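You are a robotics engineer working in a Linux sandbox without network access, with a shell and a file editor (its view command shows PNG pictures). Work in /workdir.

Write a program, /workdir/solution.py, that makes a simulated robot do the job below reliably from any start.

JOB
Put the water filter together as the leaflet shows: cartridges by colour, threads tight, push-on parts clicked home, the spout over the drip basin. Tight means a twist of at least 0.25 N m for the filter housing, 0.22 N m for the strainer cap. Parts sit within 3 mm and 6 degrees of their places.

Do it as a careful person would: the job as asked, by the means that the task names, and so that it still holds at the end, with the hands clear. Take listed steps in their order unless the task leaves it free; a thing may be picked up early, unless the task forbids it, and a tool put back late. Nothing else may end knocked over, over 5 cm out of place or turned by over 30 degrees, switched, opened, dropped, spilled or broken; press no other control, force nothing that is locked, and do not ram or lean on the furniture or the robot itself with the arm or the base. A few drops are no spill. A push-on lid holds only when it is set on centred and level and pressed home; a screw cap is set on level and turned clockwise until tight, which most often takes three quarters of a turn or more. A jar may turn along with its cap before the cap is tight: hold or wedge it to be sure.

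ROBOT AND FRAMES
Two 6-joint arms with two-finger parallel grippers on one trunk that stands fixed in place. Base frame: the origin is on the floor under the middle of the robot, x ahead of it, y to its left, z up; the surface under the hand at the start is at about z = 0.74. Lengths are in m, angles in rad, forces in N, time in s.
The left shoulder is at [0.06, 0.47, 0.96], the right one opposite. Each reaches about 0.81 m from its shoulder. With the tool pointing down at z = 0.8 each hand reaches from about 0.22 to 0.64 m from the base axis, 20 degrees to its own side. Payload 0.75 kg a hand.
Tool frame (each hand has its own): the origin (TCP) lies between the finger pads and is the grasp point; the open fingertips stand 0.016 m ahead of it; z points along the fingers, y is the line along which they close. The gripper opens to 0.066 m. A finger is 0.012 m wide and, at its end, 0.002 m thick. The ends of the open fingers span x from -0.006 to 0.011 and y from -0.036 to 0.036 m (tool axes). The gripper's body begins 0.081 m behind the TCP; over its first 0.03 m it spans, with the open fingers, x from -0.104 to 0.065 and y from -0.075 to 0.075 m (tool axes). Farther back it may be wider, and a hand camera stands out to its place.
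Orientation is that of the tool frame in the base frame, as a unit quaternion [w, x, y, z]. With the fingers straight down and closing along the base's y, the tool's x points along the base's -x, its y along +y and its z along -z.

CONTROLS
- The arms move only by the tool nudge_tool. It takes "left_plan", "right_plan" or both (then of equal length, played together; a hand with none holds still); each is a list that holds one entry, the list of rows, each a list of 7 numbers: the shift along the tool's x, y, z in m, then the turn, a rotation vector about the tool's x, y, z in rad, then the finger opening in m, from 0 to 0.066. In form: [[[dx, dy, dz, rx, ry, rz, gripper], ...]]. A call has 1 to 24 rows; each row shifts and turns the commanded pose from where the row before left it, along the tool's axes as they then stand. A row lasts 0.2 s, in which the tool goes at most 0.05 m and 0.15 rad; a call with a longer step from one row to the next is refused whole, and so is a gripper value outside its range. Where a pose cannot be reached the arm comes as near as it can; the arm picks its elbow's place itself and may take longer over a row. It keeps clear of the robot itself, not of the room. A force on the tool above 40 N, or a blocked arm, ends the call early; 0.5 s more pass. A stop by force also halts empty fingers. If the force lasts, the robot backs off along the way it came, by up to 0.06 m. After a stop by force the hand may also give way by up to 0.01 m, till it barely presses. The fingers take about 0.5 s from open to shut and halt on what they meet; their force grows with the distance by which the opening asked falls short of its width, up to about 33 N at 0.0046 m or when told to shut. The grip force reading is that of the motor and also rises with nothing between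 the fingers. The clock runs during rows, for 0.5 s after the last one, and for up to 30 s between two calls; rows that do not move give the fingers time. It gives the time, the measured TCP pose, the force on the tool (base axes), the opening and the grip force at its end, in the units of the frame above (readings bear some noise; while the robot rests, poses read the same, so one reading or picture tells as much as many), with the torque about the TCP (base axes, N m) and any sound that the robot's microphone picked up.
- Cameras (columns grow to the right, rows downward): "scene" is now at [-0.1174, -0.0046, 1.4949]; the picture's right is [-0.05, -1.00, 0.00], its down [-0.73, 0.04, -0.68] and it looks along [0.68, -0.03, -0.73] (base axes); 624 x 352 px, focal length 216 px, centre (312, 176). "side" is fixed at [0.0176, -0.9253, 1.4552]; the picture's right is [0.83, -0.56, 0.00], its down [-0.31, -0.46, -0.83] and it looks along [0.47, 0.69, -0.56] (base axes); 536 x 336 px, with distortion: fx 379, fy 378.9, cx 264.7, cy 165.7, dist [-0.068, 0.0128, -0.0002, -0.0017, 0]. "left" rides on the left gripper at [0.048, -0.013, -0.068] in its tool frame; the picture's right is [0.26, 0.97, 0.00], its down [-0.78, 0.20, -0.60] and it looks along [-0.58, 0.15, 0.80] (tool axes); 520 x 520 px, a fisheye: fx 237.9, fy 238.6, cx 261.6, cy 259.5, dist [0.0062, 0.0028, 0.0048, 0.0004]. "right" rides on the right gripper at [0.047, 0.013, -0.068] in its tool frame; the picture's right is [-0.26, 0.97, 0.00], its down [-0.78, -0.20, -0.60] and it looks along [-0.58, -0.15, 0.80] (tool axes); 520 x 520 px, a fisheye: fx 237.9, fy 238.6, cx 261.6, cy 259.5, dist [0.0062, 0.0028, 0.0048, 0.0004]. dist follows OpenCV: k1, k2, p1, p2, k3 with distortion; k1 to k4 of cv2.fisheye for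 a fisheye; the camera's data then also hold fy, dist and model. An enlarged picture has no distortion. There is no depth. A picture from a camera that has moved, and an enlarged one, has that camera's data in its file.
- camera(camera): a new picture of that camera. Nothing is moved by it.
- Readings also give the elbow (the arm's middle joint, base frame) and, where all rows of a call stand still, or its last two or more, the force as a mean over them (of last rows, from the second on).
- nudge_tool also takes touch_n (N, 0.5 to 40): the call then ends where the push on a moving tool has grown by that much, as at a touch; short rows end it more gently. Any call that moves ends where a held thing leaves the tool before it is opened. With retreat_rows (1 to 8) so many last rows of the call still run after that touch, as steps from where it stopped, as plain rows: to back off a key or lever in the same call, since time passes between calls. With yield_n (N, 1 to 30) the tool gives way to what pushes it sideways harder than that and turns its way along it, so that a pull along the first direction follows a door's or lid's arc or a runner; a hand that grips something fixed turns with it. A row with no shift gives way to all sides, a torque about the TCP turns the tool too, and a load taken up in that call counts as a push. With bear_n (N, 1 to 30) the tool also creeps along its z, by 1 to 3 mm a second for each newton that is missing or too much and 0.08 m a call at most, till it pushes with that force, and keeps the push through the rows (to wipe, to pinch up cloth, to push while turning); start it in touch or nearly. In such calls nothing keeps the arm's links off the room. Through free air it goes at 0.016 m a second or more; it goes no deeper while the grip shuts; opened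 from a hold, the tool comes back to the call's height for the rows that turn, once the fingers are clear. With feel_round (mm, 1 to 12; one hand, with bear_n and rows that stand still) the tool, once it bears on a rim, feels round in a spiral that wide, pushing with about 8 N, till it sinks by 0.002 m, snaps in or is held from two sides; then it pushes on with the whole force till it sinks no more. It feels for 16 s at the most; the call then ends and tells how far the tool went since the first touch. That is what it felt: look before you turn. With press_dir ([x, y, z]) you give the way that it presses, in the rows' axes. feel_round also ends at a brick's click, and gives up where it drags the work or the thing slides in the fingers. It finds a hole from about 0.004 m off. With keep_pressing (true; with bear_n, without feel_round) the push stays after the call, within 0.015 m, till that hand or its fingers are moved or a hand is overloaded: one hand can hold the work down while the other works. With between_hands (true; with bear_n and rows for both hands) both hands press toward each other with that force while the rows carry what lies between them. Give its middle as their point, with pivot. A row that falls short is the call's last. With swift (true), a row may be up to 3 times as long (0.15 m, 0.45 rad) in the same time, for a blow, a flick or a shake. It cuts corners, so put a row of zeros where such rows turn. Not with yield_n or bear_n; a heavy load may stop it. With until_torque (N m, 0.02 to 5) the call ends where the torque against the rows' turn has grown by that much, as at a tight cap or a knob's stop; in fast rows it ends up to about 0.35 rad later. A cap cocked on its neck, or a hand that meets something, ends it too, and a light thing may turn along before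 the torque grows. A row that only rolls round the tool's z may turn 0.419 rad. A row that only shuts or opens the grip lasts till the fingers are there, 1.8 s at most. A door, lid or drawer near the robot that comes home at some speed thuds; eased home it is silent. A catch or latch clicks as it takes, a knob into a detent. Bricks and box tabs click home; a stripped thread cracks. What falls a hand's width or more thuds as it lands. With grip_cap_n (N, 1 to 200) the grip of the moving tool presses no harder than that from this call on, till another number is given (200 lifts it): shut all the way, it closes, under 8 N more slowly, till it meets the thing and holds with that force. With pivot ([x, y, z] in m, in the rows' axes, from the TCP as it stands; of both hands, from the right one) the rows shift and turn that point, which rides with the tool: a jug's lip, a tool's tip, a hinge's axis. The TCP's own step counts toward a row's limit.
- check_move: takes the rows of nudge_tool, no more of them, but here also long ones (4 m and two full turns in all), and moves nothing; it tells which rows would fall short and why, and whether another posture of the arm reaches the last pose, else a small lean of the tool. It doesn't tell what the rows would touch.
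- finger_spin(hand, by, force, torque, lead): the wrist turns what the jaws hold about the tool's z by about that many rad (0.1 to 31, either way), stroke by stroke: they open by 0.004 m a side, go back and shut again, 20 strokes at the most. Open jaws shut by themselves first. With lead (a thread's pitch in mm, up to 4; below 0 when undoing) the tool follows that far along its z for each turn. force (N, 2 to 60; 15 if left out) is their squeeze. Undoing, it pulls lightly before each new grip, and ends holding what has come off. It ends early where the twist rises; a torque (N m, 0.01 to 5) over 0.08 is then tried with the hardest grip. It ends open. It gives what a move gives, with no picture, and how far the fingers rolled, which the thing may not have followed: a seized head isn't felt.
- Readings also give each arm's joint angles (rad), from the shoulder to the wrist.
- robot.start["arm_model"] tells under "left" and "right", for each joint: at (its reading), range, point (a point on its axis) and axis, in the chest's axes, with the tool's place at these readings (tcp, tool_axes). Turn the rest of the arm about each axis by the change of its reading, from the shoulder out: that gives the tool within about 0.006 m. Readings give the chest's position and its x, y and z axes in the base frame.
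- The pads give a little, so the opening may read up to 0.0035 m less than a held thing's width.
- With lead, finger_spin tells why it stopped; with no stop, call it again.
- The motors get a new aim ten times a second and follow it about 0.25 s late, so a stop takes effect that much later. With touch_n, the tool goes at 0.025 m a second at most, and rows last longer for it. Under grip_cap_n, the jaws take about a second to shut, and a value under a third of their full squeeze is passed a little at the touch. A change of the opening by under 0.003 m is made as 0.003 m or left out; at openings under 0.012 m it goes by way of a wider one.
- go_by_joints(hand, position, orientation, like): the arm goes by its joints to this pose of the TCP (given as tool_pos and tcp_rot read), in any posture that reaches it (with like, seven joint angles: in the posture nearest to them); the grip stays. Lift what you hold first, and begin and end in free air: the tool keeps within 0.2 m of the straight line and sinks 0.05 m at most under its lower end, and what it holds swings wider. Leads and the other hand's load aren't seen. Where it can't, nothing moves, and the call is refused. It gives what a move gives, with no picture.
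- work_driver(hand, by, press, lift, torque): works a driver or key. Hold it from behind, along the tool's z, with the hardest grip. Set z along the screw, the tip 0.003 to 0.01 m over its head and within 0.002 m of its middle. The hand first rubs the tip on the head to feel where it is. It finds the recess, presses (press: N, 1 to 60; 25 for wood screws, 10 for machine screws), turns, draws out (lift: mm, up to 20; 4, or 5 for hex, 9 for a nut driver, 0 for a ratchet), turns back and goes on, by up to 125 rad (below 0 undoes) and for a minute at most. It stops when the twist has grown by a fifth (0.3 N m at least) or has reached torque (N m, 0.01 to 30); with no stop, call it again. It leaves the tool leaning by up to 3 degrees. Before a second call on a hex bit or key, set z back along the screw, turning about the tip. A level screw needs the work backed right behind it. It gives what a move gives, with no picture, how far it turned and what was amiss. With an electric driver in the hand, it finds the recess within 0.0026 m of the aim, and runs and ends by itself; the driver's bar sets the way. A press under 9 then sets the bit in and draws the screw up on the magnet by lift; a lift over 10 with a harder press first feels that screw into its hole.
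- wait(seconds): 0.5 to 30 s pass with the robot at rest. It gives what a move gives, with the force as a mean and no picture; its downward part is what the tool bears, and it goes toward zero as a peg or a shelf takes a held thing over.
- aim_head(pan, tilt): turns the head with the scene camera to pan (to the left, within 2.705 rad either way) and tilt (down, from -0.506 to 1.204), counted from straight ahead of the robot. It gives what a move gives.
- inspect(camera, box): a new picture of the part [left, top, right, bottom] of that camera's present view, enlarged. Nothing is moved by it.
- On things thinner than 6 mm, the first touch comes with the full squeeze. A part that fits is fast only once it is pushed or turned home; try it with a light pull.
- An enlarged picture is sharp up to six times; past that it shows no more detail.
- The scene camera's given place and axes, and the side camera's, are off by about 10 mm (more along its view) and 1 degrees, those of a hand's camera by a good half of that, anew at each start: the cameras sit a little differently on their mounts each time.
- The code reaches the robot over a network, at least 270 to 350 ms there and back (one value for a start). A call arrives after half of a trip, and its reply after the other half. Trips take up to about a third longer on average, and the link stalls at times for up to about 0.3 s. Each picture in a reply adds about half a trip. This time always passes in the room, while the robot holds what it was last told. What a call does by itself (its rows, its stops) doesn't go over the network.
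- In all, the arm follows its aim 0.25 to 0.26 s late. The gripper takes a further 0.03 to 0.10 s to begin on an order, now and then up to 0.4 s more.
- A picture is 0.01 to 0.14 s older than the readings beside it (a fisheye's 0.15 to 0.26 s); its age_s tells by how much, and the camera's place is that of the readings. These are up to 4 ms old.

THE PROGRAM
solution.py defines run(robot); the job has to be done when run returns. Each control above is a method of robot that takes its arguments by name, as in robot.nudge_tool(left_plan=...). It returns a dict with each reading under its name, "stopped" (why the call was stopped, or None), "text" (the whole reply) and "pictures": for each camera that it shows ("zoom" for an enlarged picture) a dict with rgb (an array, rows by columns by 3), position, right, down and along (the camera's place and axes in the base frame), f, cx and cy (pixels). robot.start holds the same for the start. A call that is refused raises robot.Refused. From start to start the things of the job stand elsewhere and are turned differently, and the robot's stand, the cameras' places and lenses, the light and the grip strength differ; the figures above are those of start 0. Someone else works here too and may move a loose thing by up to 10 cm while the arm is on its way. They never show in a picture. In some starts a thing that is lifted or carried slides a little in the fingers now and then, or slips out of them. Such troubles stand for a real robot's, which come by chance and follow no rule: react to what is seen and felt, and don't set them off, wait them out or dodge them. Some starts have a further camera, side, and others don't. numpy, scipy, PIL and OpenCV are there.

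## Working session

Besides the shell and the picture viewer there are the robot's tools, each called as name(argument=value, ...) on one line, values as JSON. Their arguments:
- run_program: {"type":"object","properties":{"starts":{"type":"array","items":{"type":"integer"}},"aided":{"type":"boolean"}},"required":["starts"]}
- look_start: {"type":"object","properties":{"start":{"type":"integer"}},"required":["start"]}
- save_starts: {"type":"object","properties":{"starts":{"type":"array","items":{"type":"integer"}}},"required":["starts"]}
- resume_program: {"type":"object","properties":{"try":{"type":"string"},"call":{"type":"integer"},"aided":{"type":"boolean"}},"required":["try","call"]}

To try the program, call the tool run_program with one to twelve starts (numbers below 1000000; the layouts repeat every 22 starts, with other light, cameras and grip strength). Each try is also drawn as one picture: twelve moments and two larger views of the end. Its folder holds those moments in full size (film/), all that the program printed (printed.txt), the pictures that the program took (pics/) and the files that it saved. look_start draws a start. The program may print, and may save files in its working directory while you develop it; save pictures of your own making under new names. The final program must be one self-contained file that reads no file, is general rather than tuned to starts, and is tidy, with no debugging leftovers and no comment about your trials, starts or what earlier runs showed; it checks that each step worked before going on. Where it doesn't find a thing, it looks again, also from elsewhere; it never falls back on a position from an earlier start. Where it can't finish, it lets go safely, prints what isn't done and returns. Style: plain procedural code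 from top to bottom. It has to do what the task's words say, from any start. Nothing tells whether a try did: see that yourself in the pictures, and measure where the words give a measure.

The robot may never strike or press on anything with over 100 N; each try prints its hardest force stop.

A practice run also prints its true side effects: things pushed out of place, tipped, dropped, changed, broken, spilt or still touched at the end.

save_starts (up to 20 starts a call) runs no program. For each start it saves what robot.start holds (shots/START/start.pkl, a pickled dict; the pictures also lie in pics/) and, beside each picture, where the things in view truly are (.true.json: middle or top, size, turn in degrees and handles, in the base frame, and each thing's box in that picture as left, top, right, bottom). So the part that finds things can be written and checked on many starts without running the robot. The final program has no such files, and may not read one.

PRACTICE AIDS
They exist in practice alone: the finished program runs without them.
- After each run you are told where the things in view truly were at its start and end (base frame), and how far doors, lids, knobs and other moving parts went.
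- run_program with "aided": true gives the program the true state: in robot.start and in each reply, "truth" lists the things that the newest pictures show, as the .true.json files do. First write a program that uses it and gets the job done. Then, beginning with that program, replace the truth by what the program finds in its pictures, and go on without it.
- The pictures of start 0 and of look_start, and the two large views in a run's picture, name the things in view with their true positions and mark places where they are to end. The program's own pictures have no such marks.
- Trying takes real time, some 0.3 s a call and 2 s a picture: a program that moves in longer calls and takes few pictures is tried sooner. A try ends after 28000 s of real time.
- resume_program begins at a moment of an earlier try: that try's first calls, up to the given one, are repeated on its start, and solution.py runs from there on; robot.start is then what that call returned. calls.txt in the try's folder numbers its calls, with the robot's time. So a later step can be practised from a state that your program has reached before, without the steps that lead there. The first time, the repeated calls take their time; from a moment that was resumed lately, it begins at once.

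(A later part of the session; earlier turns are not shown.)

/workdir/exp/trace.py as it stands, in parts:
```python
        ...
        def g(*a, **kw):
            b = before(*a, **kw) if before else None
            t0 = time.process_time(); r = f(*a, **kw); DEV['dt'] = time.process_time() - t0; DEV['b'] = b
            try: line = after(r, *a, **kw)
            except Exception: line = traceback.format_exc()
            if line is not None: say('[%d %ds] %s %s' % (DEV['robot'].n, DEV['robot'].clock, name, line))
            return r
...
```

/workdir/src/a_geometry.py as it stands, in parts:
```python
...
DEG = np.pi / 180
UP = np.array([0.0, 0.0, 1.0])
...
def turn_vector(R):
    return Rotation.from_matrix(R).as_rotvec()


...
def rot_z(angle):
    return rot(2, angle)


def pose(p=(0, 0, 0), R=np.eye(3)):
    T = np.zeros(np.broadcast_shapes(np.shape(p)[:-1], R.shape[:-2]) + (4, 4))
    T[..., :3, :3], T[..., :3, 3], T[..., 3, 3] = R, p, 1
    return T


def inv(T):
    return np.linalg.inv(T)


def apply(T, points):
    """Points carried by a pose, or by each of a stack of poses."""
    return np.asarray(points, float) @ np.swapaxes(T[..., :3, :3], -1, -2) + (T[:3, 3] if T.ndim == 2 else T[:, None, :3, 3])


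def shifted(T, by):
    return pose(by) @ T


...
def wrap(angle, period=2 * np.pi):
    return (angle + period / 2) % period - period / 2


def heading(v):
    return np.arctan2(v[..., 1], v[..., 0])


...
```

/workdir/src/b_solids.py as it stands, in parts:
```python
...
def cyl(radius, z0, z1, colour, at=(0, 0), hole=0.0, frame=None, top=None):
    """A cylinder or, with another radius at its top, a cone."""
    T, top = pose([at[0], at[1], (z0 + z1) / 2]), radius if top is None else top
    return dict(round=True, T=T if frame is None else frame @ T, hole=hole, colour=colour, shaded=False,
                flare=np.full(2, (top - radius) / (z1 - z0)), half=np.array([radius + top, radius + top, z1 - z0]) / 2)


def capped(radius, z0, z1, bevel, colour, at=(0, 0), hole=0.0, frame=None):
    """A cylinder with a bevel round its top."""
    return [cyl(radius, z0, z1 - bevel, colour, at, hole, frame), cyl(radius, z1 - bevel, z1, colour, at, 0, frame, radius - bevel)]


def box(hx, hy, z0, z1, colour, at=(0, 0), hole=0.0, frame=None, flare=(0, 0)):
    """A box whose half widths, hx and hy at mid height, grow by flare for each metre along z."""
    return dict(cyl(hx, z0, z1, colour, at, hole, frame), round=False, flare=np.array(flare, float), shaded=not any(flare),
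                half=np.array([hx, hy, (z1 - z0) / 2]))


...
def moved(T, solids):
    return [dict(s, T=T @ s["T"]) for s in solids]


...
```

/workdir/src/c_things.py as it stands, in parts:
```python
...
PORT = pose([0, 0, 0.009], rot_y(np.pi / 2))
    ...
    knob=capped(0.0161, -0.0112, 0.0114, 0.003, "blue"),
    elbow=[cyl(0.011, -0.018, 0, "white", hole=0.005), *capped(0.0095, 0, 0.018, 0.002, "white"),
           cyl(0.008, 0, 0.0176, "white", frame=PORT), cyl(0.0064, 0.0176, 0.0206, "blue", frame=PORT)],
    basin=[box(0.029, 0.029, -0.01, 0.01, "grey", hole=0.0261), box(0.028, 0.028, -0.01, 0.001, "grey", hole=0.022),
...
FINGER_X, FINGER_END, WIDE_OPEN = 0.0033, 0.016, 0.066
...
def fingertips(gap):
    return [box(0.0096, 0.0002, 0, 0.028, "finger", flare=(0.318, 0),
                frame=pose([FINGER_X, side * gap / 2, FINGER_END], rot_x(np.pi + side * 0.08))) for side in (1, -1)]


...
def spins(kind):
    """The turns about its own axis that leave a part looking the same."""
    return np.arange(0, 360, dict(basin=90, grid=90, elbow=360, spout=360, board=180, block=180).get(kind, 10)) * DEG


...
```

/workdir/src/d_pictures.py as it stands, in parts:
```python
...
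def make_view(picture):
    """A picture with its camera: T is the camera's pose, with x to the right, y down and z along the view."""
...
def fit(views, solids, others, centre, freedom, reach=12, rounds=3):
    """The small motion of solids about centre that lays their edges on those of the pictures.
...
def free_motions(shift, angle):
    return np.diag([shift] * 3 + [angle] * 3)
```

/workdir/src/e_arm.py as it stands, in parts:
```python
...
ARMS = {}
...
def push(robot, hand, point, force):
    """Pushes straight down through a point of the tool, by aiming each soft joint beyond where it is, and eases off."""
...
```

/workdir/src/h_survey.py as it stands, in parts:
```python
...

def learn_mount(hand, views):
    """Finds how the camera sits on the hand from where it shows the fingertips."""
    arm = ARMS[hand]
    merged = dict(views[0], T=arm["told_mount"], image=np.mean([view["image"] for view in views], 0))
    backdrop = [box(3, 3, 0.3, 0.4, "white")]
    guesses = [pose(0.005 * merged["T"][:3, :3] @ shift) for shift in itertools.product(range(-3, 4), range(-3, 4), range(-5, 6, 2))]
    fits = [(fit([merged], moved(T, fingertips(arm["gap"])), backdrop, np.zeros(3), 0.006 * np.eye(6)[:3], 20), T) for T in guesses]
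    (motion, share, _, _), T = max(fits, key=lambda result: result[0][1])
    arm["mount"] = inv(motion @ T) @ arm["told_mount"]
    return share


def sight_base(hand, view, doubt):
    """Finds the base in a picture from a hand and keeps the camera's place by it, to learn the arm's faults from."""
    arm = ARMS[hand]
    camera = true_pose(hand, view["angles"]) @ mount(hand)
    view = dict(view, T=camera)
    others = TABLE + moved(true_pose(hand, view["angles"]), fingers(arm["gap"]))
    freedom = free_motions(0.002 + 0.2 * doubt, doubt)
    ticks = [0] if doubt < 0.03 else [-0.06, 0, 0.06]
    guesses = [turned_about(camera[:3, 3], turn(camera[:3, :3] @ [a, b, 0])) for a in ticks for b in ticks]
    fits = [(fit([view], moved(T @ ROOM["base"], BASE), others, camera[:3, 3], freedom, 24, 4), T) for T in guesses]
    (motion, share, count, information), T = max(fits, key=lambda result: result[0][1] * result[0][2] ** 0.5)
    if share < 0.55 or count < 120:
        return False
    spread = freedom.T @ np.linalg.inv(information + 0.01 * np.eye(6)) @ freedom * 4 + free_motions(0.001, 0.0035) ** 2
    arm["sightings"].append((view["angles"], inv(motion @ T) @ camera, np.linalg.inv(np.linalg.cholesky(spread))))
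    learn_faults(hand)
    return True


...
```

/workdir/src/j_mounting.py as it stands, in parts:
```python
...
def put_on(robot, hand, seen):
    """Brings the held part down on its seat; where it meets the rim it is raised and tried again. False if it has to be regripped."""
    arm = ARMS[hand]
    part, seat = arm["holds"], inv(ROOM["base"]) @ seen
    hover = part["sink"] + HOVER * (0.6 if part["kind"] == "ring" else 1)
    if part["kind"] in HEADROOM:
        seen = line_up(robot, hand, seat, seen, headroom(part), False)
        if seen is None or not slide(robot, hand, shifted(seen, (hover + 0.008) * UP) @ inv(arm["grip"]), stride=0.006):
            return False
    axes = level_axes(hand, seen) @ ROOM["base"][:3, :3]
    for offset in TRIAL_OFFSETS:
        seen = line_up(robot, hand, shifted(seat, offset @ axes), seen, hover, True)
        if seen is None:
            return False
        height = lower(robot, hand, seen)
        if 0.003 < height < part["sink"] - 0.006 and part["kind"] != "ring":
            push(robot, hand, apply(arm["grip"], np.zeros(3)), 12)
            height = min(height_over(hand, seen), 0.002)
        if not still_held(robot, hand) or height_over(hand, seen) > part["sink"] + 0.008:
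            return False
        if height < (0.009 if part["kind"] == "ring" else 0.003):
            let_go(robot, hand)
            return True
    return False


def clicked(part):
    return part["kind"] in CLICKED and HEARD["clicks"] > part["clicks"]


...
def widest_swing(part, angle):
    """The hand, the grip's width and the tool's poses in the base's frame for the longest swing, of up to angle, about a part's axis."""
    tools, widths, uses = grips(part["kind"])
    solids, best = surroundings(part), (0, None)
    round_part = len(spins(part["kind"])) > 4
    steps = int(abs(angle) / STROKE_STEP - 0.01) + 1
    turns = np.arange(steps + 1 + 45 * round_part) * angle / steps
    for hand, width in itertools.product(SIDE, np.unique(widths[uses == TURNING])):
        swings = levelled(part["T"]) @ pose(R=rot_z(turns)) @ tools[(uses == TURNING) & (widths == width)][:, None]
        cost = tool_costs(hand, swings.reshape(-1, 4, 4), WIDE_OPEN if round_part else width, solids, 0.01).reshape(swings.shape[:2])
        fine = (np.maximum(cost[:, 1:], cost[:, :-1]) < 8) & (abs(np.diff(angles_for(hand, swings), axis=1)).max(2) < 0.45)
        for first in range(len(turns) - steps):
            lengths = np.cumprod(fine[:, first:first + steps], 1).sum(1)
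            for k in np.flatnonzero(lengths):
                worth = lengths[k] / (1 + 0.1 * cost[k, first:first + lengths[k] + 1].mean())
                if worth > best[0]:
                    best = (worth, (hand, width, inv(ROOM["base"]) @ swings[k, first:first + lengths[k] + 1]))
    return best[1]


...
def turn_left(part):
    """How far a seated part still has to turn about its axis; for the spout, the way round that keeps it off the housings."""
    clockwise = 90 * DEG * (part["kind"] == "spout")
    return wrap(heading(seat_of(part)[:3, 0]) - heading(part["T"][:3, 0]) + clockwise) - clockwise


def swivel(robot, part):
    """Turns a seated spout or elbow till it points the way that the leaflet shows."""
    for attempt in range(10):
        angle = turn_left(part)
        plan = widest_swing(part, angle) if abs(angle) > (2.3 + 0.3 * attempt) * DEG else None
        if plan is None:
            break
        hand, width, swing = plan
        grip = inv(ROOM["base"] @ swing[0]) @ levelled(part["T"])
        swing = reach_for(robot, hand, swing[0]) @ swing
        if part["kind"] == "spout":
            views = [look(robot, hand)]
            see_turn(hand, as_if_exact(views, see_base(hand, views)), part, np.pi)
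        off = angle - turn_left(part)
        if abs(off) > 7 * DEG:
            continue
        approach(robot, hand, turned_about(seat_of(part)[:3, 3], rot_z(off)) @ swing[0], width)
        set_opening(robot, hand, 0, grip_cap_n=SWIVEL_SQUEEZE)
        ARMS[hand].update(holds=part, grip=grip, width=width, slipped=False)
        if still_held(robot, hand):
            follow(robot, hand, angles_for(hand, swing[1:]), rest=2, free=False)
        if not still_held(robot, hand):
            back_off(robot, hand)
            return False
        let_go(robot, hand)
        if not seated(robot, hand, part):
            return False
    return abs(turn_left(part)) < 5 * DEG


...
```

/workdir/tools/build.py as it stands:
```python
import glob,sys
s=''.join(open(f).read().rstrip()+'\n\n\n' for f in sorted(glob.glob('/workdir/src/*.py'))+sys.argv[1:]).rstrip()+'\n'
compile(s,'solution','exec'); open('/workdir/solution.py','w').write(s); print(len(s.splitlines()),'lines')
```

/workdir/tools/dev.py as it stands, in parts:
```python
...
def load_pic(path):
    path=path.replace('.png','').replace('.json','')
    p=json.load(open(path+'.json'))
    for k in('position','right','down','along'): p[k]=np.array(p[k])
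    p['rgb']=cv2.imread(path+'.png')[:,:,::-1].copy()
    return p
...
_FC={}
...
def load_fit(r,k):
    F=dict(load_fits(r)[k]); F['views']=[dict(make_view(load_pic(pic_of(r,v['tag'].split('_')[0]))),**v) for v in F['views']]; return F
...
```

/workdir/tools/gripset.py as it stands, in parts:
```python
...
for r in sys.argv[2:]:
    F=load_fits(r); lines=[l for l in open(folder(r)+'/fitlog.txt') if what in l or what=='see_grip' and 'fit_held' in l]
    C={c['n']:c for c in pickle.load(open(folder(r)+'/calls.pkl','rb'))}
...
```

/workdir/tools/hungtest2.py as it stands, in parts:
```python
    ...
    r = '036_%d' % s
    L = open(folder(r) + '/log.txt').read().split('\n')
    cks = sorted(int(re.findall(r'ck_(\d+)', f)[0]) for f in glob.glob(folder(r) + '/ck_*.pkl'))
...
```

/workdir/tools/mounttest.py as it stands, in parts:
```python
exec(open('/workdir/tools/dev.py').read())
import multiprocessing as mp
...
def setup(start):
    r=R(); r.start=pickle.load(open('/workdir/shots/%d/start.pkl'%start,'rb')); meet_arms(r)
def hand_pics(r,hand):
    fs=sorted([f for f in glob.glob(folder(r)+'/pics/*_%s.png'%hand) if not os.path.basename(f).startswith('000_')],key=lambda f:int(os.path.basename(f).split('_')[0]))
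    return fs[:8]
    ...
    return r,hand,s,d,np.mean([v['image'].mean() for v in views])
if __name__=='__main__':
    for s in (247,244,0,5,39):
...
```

```bash
cd /workdir && grep -n "^PORT\|^INLET\|INLET" src/c_things.py | head -3; cat > tools/elbowcal.py <<'E'
exec(open('/workdir/tools/dev.py').read())
import re,multiprocessing as mp
cases=[]
for d in sorted(glob.glob('/workdir/runs/042_*')+glob.glob('/workdir/runs/033_*')):
    r=os.path.basename(d).replace('start','')
    truth={int(m[1]):int(m[2]) for m in re.finditer(r'\[(\d+) \d+s\] see_turn .* true \d+ \d+ 79\d t\d+ y(-?\d+)',open(d+'/log.txt').read())}
    first={}
    for m in re.finditer(r'fit (\d+) call (\d+) \S*see_turn',open(d+'/fitlog.txt').read()): first.setdefault(int(m[2]),int(m[1]))
    for n,y in truth.items():
        if n in first:
            F=load_fit(r,first[n]); v=F['views'][0]
            cases.append((r,n,y,F['views'],F['others'],F['centre'],heading(F['centre']-v['T'][:3,3])/DEG))
_FC.clear()
def shape(ph=0,pl=0,pr=0,br=0,top=0,bl=0):
    P=shifted(PORT,ph*UP)
    return [cyl(0.011,-0.018,0,'white',hole=0.005),*capped(0.0095,0,0.018+top,0.002,'white'),cyl(0.008+pr,0,0.0176+bl,'white',frame=P),cyl(0.0064+br,0.0176+bl,0.0206+pl,'blue',frame=P)]
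def one(a):
    k,kw,shift,spread=a
    r,n,y,views,others,c,az=cases[k]
    T=pose(c+shift,rot_z((y+180)*DEG))
    m,s,cnt,_=fit(views,moved(T,shape(**kw)),others,T[:3,3],np.diag(spread),24)
    G=m@T
    return wrap(heading(G[:3,0])-(y+180)*DEG)/DEG,s,*((G[:3,3]-c)*1e3),*(G[:2,2]/DEG)
S0=[0.0007,0.0007,0.001,0.04,0.04,0.1]
az=np.array([c[6] for c in cases])
groups=[az<-75,(az>=-75)&(az<-40),az>=-40]
def test(P,name,kw={},shift=(0,0,0),spread=S0):
    R=np.array(P.map(one,[(k,kw,np.array(shift),spread) for k in range(len(cases))]))
    print('%-14s rms %.2f share %.3f'%(name,np.sqrt(np.mean(R[:,0]**2)),R[:,1].mean()),' | '.join('%5.2f±%.2f'%(R[g,0].mean(),R[g,0].std()) for g in groups if g.any()),R[:,2:].mean(0).round(2),flush=True)
if __name__=='__main__':
    print(len(cases),np.sort(az).round().astype(int))
    with mp.Pool(2) as P:
        test(P,'now')
        for k in('ph','pl','br','pr','top','bl'):
            for v in(-0.0005,0.0005): test(P,'%s%+.1f'%(k,v*1e3),{k:v})
        test(P,'z-0.5',shift=(0,0,-0.0005)); test(P,'x-0.5',shift=(-0.0005,0,0)); test(P,'y-0.5',shift=(0,-0.0005,0))
        test(P,'notilt',spread=[0.0007,0.0007,0.001,0.005,0.005,0.1]); test(P,'stiff',spread=[0.0002,0.0002,0.0002,0.005,0.005,0.1]); test(P,'loose',spread=[0.002,0.002,0.002,0.005,0.005,0.1])
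E
time python3 tools/elbowcal.py
```

```text
16:INLET, WELL, STEM, OUTLET, FRAME = (-0.086, 0.105), (-0.086, 0.025), (-0.086, -0.085), (0.0179, -0.18), (-0.0695, -0.18)
18:        cyl(0.0046, 0, 0.0156, "grey", INLET), cyl(0.0124, 0, 0.0216, "grey", WELL, 0.0088),
26:PORT = pose([0, 0, 0.009], rot_y(np.pi / 2))
55 [-92 -88 -84 -84 -84 -84 -84 -84 -83 -83 -82 -82 -65 -65 -65 -65 -65 -64 -64 -64 -64 -64 -64 -64 -64 -63 -63 -63 -61 -59  -4  -1  -1   1   1   1   1   1   1   2   2   2   2   2   2   4   8   8   8
   9   9   9   9  10  10]
now            rms 2.08 share 0.583 -0.57±0.56 | -1.33±0.47 | -2.77±0.35 [-0.02 -0.28 -0.6  -0.69  0.6 ]
ph-0.5         rms 2.85 share 0.563 -0.62±0.61 | -1.69±0.48 | -3.89±0.38 [-0.02 -0.33 -0.6  -0.73  0.38]
ph+0.5         rms 1.31 share 0.593 -0.52±0.59 | -1.00±0.46 | -1.58±0.36 [-0.03 -0.21 -0.59 -0.68  0.8 ]
pl-0.5         rms 2.07 share 0.567 -0.48±0.54 | -1.10±0.46 | -2.83±0.39 [-0.07 -0.09 -0.4  -0.75  0.73]
pl+0.5         rms 2.15 share 0.559 -0.52±0.52 | -1.47±0.49 | -2.84±0.35 [ 0.08 -0.43 -0.84 -0.62  0.43]
br-0.5         rms 2.53 share 0.558 -1.23±0.78 | -2.34±0.50 | -2.95±0.46 [-0.06 -0.17 -0.48 -0.74  0.64]
br+0.5         rms 2.72 share 0.569 -1.21±0.72 | -1.81±0.74 | -3.52±0.39 [ 0.02 -0.33 -0.71 -0.66  0.78]
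pr-0.5         rms 1.68 share 0.586 -0.36±0.50 | -0.87±0.49 | -2.19±0.75 [-0.06 -0.23 -0.55 -0.7   0.6 ]
pr+0.5         rms 1.70 share 0.567 -0.37±0.56 | -0.86±0.45 | -2.31±0.38 [ 0.02 -0.31 -0.74 -0.68  0.37]
top-0.5        rms 1.49 share 0.609 -0.50±0.57 | -1.08±0.45 | -1.87±0.33 [-0.05 -0.2  -0.29 -0.42  0.56]
top+0.5        rms 2.83 share 0.549 -0.60±0.57 | -1.56±0.48 | -3.89±0.52 [-0.08 -0.33 -0.83 -0.84  0.62]
bl-0.5         rms 2.49 share 0.554 -0.51±0.52 | -1.42±0.48 | -3.41±0.44 [-0.06 -0.25 -0.6  -0.68  0.92]
bl+0.5         rms 1.60 share 0.586 -0.42±0.52 | -1.03±0.44 | -2.08±0.40 [ 0.08 -0.29 -0.68 -0.65  0.19]
z-0.5          rms 2.15 share 0.584 -0.58±0.57 | -1.38±0.47 | -2.87±0.35 [ 0.04 -0.33 -0.79 -0.65  0.6 ]
x-0.5          rms 2.07 share 0.582 -0.62±0.57 | -1.37±0.47 | -2.74±0.36 [-0.11 -0.28 -0.48 -0.69  0.59]
y-0.5          rms 2.11 share 0.584 -0.58±0.58 | -1.39±0.47 | -2.79±0.35 [-0.02 -0.36 -0.7  -0.67  0.63]
notilt         rms 2.25 share 0.571 -0.51±0.56 | -1.09±0.48 | -3.12±0.30 [-0.1  -0.26 -0.76 -0.1   0.13]
stiff          rms 1.66 share 0.553 -0.40±0.59 | -0.69±0.58 | -2.09±0.91 [-0.13 -0.02 -0.12 -0.19  0.15]
loose          rms 2.33 share 0.576 -0.56±0.59 | -1.33±0.46 | -3.18±0.30 [-0.07 -0.5  -1.19 -0.07  0.11]
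real	0m38.710s
user	1m10.281s
sys	0m0.484s
```

```bash
cd /workdir && cat > /tmp/ec2.py <<'E'
exec(open('/workdir/tools/elbowcal.py').read().split("if __name__")[0])
with mp.Pool(2) as P:
    test(P,'a',dict(ph=0.0005,top=-0.0005))
    test(P,'b',dict(ph=0.0005,top=-0.001))
    test(P,'c',dict(ph=0.0008,top=-0.0005))
    test(P,'d',dict(ph=0.0005,top=-0.0008,bl=0.0003))
    test(P,'e',dict(ph=0.0005,top=-0.0008,bl=0.0003,pr=-0.0003))
    test(P,'f',dict(ph=0.0,top=-0.001,bl=0.0003,pr=-0.0003))
    test(P,'g',dict(ph=0.0,top=-0.0014,bl=0.0003,pr=-0.0003))
    test(P,'h',dict(ph=0.0003,top=-0.001,bl=0.0003,pr=-0.0003))
    test(P,'i',dict(ph=0.0003,top=-0.001))
    test(P,'j',dict(ph=0.0,top=-0.0013))
E
python3 /tmp/ec2.py; grep -n "^def capped" -A8 src/*.py
```

```text
a              rms 0.78 share 0.610 -0.37±0.69 | -0.72±0.43 | -0.65±0.35 [-0.05 -0.12 -0.25 -0.42  0.77]
b              rms 0.60 share 0.614 -0.24±0.84 | -0.43±0.42 |  0.21±0.37 [-0.11 -0.03  0.11 -0.14  0.82]
c              rms 0.61 share 0.607 -0.29±0.80 | -0.52±0.42 |  0.08±0.36 [-0.04 -0.08 -0.24 -0.43  0.96]
d              rms 0.64 share 0.621 -0.33±0.82 | -0.48±0.42 |  0.28±0.38 [-0.04 -0.09 -0.09 -0.19  0.59]
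e              rms 0.62 share 0.630 -0.24±0.74 | -0.30±0.46 |  0.17±0.55 [-0.06 -0.07 -0.04 -0.22  0.59]
f              rms 0.70 share 0.635 -0.28±0.66 | -0.46±0.46 | -0.40±0.61 [-0.08 -0.1   0.06 -0.09  0.37]
g              rms 0.63 share 0.633 -0.26±0.74 | -0.33±0.46 |  0.10±0.58 [-0.14 -0.04  0.36  0.14  0.41]
h              rms 0.62 share 0.633 -0.25±0.73 | -0.32±0.46 |  0.09±0.58 [-0.09 -0.06  0.09 -0.1   0.51]
i              rms 0.63 share 0.618 -0.26±0.78 | -0.57±0.43 | -0.27±0.35 [-0.11 -0.06  0.1  -0.13  0.72]
j              rms 0.70 share 0.622 -0.25±0.75 | -0.61±0.43 | -0.49±0.36 [-0.15 -0.05  0.3   0.05  0.57]
src/b_solids.py:11:def capped(radius, z0, z1, bevel, colour, at=(0, 0), hole=0.0, frame=None):
src/b_solids.py-12-    """A cylinder with a bevel round its top."""
src/b_solids.py-13-    return [cyl(radius, z0, z1 - bevel, colour, at, hole, frame), cyl(radius, z1 - bevel, z1, colour, at, 0, frame, radius - bevel)]
src/b_solids.py-14-
src/b_solids.py-15-
src/b_solids.py-16-def box(hx, hy, z0, z1, colour, at=(0, 0), hole=0.0, frame=None, flare=(0, 0)):
src/b_solids.py-17-    """A box whose half widths, hx and hy at mid height, grow by flare for each metre along z."""
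src/b_solids.py-18-    return dict(cyl(hx, z0, z1, colour, at, hole, frame), round=False, flare=np.array(flare, float), shaded=not any(flare),
src/b_solids.py-19-                half=np.array([hx, hy, (z1 - z0) / 2]))
```

```bash
cd /workdir && python3 - <<'E'
def rep(p,old,new):
    s=open(p).read(); assert s.count(old)==1,(p,old); open(p,'w').write(s.replace(old,new))
rep('src/c_things.py','''*capped(0.0095, 0, 0.018, 0.002, "white"),
           cyl(0.008, 0, 0.0176, "white", frame=PORT), cyl(0.0064, 0.0176, 0.0206, "blue", frame=PORT)],''',
'''*capped(0.0095, 0, 0.017, 0.002, "white"),
           cyl(0.0077, 0, 0.0179, "white", frame=PORT), cyl(0.0064, 0.0179, 0.0206, "blue", frame=PORT)],''')
j='src/j_mounting.py'
rep(j,'''    """Brings the held part down on its seat; where it meets the rim it is raised and tried again. False if it has to be regripped."""
''','''    """Brings the held part down on its seat; where it meets the rim it is raised and tried again. False if it has to be regripped.

    A part that sticks on its way down is pushed, but not the elbow or the spout, which must not click before they point the right way.
    """
''')
rep(j,'''            push(robot, hand, apply(arm["grip"], np.zeros(3)), 12)
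''','''            if len(spins(part["kind"])) > 1:
                push(robot, hand, apply(arm["grip"], np.zeros(3)), 12)
''')
rep(j,'''for the longest swing, of up to angle, about a part's axis."""
''','''for the longest swing, of up to angle, about a part's axis.

    A wide grip is worth more than a narrow one, since the part follows it more exactly.
    """
''')
rep(j,"worth = lengths[k] / (1 + 0.1","worth = width ** 2 * lengths[k] / (1 + 0.1")
rep(j,'''    """Turns a seated spout or elbow till it points the way that the leaflet shows."""
    for attempt in range(10):
        angle = turn_left(part)
        plan = widest_swing(part, angle) if abs(angle) > (2.3 + 0.3 * attempt) * DEG else None
''','''    """Turns a seated spout or elbow till it points the way that the leaflet shows. Once it has clicked it is fast and is left alone.

    Where a swing has turned nothing, the next one goes farther.
    """
    angle, beyond = np.inf, 0
    for attempt in range(10):
        before, angle = angle, turn_left(part)
        beyond = np.clip(beyond + angle, -12 * DEG, 12 * DEG) if abs(angle - before) < 1.5 * DEG else 0
        plan = widest_swing(part, angle + beyond) if abs(angle) > (2.8 + 0.2 * attempt) * DEG and not clicked(part) else None
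''')
rep(j,"    return abs(turn_left(part)) < 5 * DEG","    return abs(turn_left(part)) < (6 if clicked(part) else 4.8) * DEG")
E
awk 'length>140{print FILENAME": "FNR}' src/*.py
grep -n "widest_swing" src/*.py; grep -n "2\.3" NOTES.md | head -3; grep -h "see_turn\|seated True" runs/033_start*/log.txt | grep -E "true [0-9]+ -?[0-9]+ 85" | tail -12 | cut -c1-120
```

```text
src/j_mounting.py:162:def widest_swing(part, angle):
src/j_mounting.py:245:        plan = widest_swing(part, -144 * DEG)
src/j_mounting.py:283:        plan = widest_swing(part, angle + beyond) if abs(angle) > (2.8 + 0.2 * attempt) * DEG and not clicked(part) else None
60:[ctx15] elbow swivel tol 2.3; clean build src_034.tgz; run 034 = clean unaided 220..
[268 589s] seated True (-0.4 -0.1 0.6) t0.2 turn 20 true 559 30 852 t0 y160 bias (0.2 0.6 0.5)
[367 815s] seated True (-0.3 -0.2 0.1) t0.2 turn -40 true 561 116 852 t0 y-141 bias (0.0 -0.2 1.9)
[481 1064s] seated True (-0.4 -0.6 -0.5) t0.3 turn -69 true 562 -54 852 t0 y-118 bias (0.9 0.5 0.7)
[869 1818s] seated True (0.9 0.9 0.2) t4.1 turn -90 true 584 -194 854 t4 y5 bias (-0.3 5.3 -3.7)
[873 1828s] see_turn -90 -> -96 true 584 -194 854 t4 y5
[882 1848s] seated True (0.2 -0.4 -0.7) t2.1 turn -0 true 535 -149 854 t4 y-90
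[358 781s] seated True (-0.8 -0.3 -0.1) t0.2 turn -29 true 560 -70 852 t0 y-145 bias (0.8 -0.4 0.0)
[451 988s] seated True (-0.7 0.3 -0.1) t0.2 turn 40 true 560 15 852 t0 y140 bias (0.6 1.2 1.4)
[585 1272s] seated True (-0.2 -1.0 0.1) t0.2 turn -71 true 561 -154 852 t0 y-6 bias (1.1 0.7 0.6)
[955 2058s] seated True (0.1 -0.2 0.1) t3.7 turn -95 true 582 -292 854 t4 y4
[958 2064s] see_turn -95 -> -95 true 582 -292 854 t4 y4
[970 2087s] seated True (-0.8 -0.0 -0.7) t0.5 turn -0 true 534 -248 854 t4 y-90
```

```bash
cd /workdir && sed -i 's/(2.8 + 0.2 \* attempt)/(2.3 + 0.2 * attempt)/' src/j_mounting.py && cat > /tmp/m3.py <<'E'
exec(open('/workdir/tools/mounttest.py').read().split("if __name__")[0])
def two(a):
    r,hand=a
    setup(247); views=[make_view(load_pic(f)) for f in hand_pics(r,hand)]; arm=ARMS[hand]
    merged=dict(views[0],T=arm['told_mount'],image=np.mean([v['image'] for v in views],0))
    backdrop=[box(3,3,0.3,0.4,'white')]
    guesses=[pose(0.005*merged['T'][:3,:3]@s) for s in itertools.product(range(-3,4),range(-3,4),range(-5,6,2))]
    fits=[(fit([merged],moved(T,fingertips(0.066)),backdrop,np.zeros(3),0.006*np.eye(6)[:3],20),T) for T in guesses]
    fits.sort(key=lambda f:-f[0][1]); seen=[]; out=[]
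    for (m,s,c,_),T in fits:
        p=(m@T)[:3,3]*1000
        if all(np.linalg.norm(p-q)>2 for q in seen):
            seen.append(p); m2,s2,_,_=fit([merged],moved(m@T,fingertips(0.066)),backdrop,np.array([FINGER_X,0,FINGER_END]),free_motions(0.002,0.012),8)
            out.append('%.2f>%.2f %s r%.1f'%(s,s2,p.round().astype(int),np.linalg.norm(turn_vector(m2[:3,:3]))/DEG))
        if len(seen)>2: break
    return r+' '+hand+' '+' | '.join(out)
with mp.Pool(2) as P:
    for l in P.imap(two,[('040_240','left'),('040_247','right'),('040_248','left'),('040_248','right'),('035_230','left'),('035_232','left'),('035_237','right'),('035_238','right'),('034_223','right'),('040_246','right')]): print(l)
E
python3 /tmp/m3.py
```

```text
040_240 left 0.55>0.69 [ 6 -4 -3] r0.9 | 0.51>0.54 [  9  -7 -13] r0.8 | 0.46>0.47 [ 3 -6  5] r0.1
040_247 right 0.52>0.61 [ 12   6 -18] r1.5 | 0.40>0.61 [ 11   7 -15] r1.5 | 0.39>0.45 [  8   1 -10] r1.4
040_248 left 0.56>0.71 [ 1 -3  1] r0.9 | 0.53>0.57 [ 4 -7 -7] r0.5 | 0.43>0.47 [-5  3 15] r0.7
040_248 right 0.55>0.71 [ 0  7 -9] r1.0 | 0.50>0.51 [-2  8 -1] r0.3 | 0.49>0.59 [  3   9 -16] r0.8
035_230 left 0.56>0.65 [ 2  2 -6] r1.1 | 0.53>0.55 [  5  -1 -11] r0.4 | 0.45>0.48 [ 0  5 -1] r0.5
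035_232 left 0.57>0.65 [ 9 -4 -9] r1.1 | 0.47>0.48 [5 1 2] r0.5 | 0.44>0.65 [ 8 -2 -5] r1.1
035_237 right 0.58>0.66 [-5 -4  1] r0.9 | 0.57>0.59 [-3 -1 -4] r0.5 | 0.48>0.59 [-1  1 -7] r0.3
035_238 right 0.58>0.69 [-1 -1  4] r0.8 | 0.54>0.55 [ 2  2 -3] r0.4 | 0.46>0.47 [-5 -5 11] r0.3
034_223 right 0.59>0.69 [-1  4 -3] r1.0 | 0.55>0.59 [  2   7 -10] r0.4 | 0.46>0.49 [-7 -2  8] r0.8
040_246 right 0.71>0.73 [3 6 1] r0.6 | 0.51>0.55 [0 3 8] r1.0 | 0.49>0.72 [1 4 6] r0.6
```

```bash
cd /workdir && python3 - <<'E'
p='src/h_survey.py'; s=open(p).read()
i=s.index('def learn_mount'); j=s.index('def sight_base')
new='''def learn_mount(hand, views):
    """Finds how the camera is shifted on the hand from where it shows the fingertips. Its turn only helps to tell which shift is right."""
    def fit_tips(T, freedom, reach):
        motion, share, _, _ = fit([merged], moved(T, fingertips(arm["gap"])), [box(3, 3, 0.3, 0.4, "white")], T[:3, 3], freedom, reach)
        return share, motion @ T

    arm = ARMS[hand]
    merged = dict(views[0], T=arm["told_mount"], image=np.mean([view["image"] for view in views], 0))
    guesses = [pose(0.005 * merged["T"][:3, :3] @ shift) for shift in itertools.product(range(-3, 4), range(-3, 4), range(-5, 6, 2))]
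    shifts = [fit_tips(T, 0.006 * np.eye(6)[:3], 20) for T in guesses]
    share, T = max(shifts, key=lambda option: option[0] + fit_tips(option[1], free_motions(0.002, 0.012), 8)[0])
    arm["mount"] = inv(T) @ arm["told_mount"]
    return share


'''
open(p,'w').write(s[:i]+new+s[j:])
E
awk 'length>140{print FILENAME": "FNR}' src/*.py; time python3 tools/mounttest.py 040
```

```text
247 [array([ 0.0478, -0.0132, -0.0672]), array([ 0.0468,  0.0135, -0.0684])] [array([-0.5457, -0.4171,  1.2633]), array([-0.4498, -0.5813,  1.758 ])]
244 [array([ 0.0477, -0.0121, -0.0675]), array([ 0.0479,  0.0118, -0.068 ])] [array([-0.5406, -0.4183,  1.2641]), array([-0.4464, -0.5846,  1.7581])]
0 [array([ 0.0471, -0.0123, -0.0676]), array([ 0.0485,  0.0119, -0.068 ])] [array([-0.546 , -0.4176,  1.2635]), array([-0.4491, -0.5793,  1.7592])]
5 [array([ 0.0482, -0.0133, -0.067 ]), array([ 0.0468,  0.0133, -0.0678])] [array([-0.5446, -0.4198,  1.2623]), array([-0.4489, -0.5825,  1.7594])]
39 [array([ 0.047 , -0.0122, -0.0677]), array([ 0.0484,  0.0124, -0.0684])] [array([-0.5434, -0.4209,  1.2632]), array([-0.4492, -0.582 ,  1.7594])]
040_240 left  share 0.55 [-6.3  3.8  3.5] 86
040_240 right share 0.71 [ 0.7 -4.6 -2.6] 83
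040_241 left  share 0.69 [ 1.2 -1.1 -9.6] 75
040_241 right share 0.64 [1.8 0.  5.2] 79
040_242 left  share 0.68 [-0.5  3.2 -3.4] 77
040_242 right share 0.65 [  6.8  -2.5 -12.2] 67
040_243 left  share 0.66 [ 6.3 -5.8 -8.1] 81
040_243 right share 0.66 [  8.9  -1.  -10.1] 78
040_244 left  share 0.68 [ 4.   4.8 -5.7] 74
040_244 right share 0.65 [ 2.5 -0.   9.1] 81
040_245 left  share 0.67 [-0.9  0.  -3.7] 78
040_245 right share 0.63 [ 1.1  2.  -2.5] 80
040_246 left  share 0.64 [-6.9  0.4  1.5] 75
040_246 right share 0.71 [-3.  -6.4 -0.9] 82
040_247 left  share 0.63 [0.2 5.8 0.3] 70
040_247 right share 0.52 [-12.2  -5.9  18.2] 78
040_248 left  share 0.56 [-1.3  3.5 -0.9] 67
040_248 right share 0.55 [-0.1 -6.6  8.7] 74
040_249 left  share 0.72 [ 1.8  4.6 -3.7] 67
040_249 right share 0.68 [ 5.9 -6.3 -2.7] 77
real	2m8.206s
user	4m12.040s
sys	0m0.446s
```

```bash
cd /workdir && tar czf src_043.tgz src && python3 tools/build.py && cp solution.py solution_043.py.bak && md5sum solution.py && python3 -m py_compile solution.py && grep -n "open(\|pickle\|say(" solution.py; awk 'length>140{print FNR}' solution.py; diff solution_040.py.bak solution.py
```

```text
2448 lines
adeb953cd7f6823d1735e5aa94e6f2d4  solution.py
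254,255c254,255
<     elbow=[cyl(0.011, -0.018, 0, "white", hole=0.005), *capped(0.0095, 0, 0.018, 0.002, "white"),
<            cyl(0.008, 0, 0.0176, "white", frame=PORT), cyl(0.0064, 0.0176, 0.0206, "blue", frame=PORT)],
---
>     elbow=[cyl(0.011, -0.018, 0, "white", hole=0.005), *capped(0.0095, 0, 0.017, 0.002, "white"),
>            cyl(0.0077, 0, 0.0179, "white", frame=PORT), cyl(0.0064, 0.0179, 0.0206, "blue", frame=PORT)],
1375c1375,1379
<     """Finds how the camera sits on the hand from where it shows the fingertips."""
---
>     """Finds how the camera is shifted on the hand from where it shows the fingertips. Its turn only helps to tell which shift is right."""
>     def fit_tips(T, freedom, reach):
>         motion, share, _, _ = fit([merged], moved(T, fingertips(arm["gap"])), [box(3, 3, 0.3, 0.4, "white")], T[:3, 3], freedom, reach)
>         return share, motion @ T
> 
1378,1382c1382,1385
<     backdrop = [box(3, 3, 0.3, 0.4, "white")]
<     guesses = [pose(0.005 * merged["T"][:3, :3] @ shift) for shift in itertools.product((-2, -1, 0, 1, 2), (-2, -1, 0, 1, 2), (-1, 1))]
<     fits = [(fit([merged], moved(T, fingertips(arm["gap"])), backdrop, np.zeros(3), 0.006 * np.eye(6)[:3], 20), T) for T in guesses]
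<     (motion, share, _, _), T = max(fits, key=lambda result: result[0][1])
<     arm["mount"] = inv(motion @ T) @ arm["told_mount"]
---
>     guesses = [pose(0.005 * merged["T"][:3, :3] @ shift) for shift in itertools.product(range(-3, 4), range(-3, 4), range(-5, 6, 2))]
>     shifts = [fit_tips(T, 0.006 * np.eye(6)[:3], 20) for T in guesses]
>     share, T = max(shifts, key=lambda option: option[0] + fit_tips(option[1], free_motions(0.002, 0.012), 8)[0])
>     arm["mount"] = inv(T) @ arm["told_mount"]
2035c2038,2041
<     """Brings the held part down on its seat; where it meets the rim it is raised and tried again. False if it has to be regripped."""
---
>     """Brings the held part down on its seat; where it meets the rim it is raised and tried again. False if it has to be regripped.
> 
>     A part that sticks on its way down is pushed, but not the elbow or the spout, which must not click before they point the right way.
>     """
2050c2056,2057
<             push(robot, hand, apply(arm["grip"], np.zeros(3)), 12)
---
>             if len(spins(part["kind"])) > 1:
>                 push(robot, hand, apply(arm["grip"], np.zeros(3)), 12)
2104c2111,2114
<     """The hand, the grip's width and the tool's poses in the base's frame for the longest swing, of up to angle, about a part's axis."""
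---
>     """The hand, the grip's width and the tool's poses in the base's frame for the longest swing, of up to angle, about a part's axis.
> 
>     A wide grip is worth more than a narrow one, since the part follows it more exactly.
>     """
2117c2127
<                 worth = lengths[k] / (1 + 0.1 * cost[k, first:first + lengths[k] + 1].mean())
---
>                 worth = width ** 2 * lengths[k] / (1 + 0.1 * cost[k, first:first + lengths[k] + 1].mean())
2213c2223,2227
<     """Turns a seated spout or elbow till it points the way that the leaflet shows."""
---
>     """Turns a seated spout or elbow till it points the way that the leaflet shows. Once it has clicked it is fast and is left alone.
> 
>     Where a swing has turned nothing, the next one goes farther.
>     """
>     angle, beyond = np.inf, 0
2215,2216c2229,2231
<         angle = turn_left(part)
<         plan = widest_swing(part, angle) if abs(angle) > (2.3 + 0.3 * attempt) * DEG else None
---
>         before, angle = angle, turn_left(part)
>         beyond = np.clip(beyond + angle, -12 * DEG, 12 * DEG) if abs(angle - before) < 1.5 * DEG else 0
>         plan = widest_swing(part, angle + beyond) if abs(angle) > (2.3 + 0.2 * attempt) * DEG and not clicked(part) else None
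2239c2254
<     return abs(turn_left(part)) < 5 * DEG
---
>     return abs(turn_left(part)) < (6 if clicked(part) else 4.8) * DEG
```

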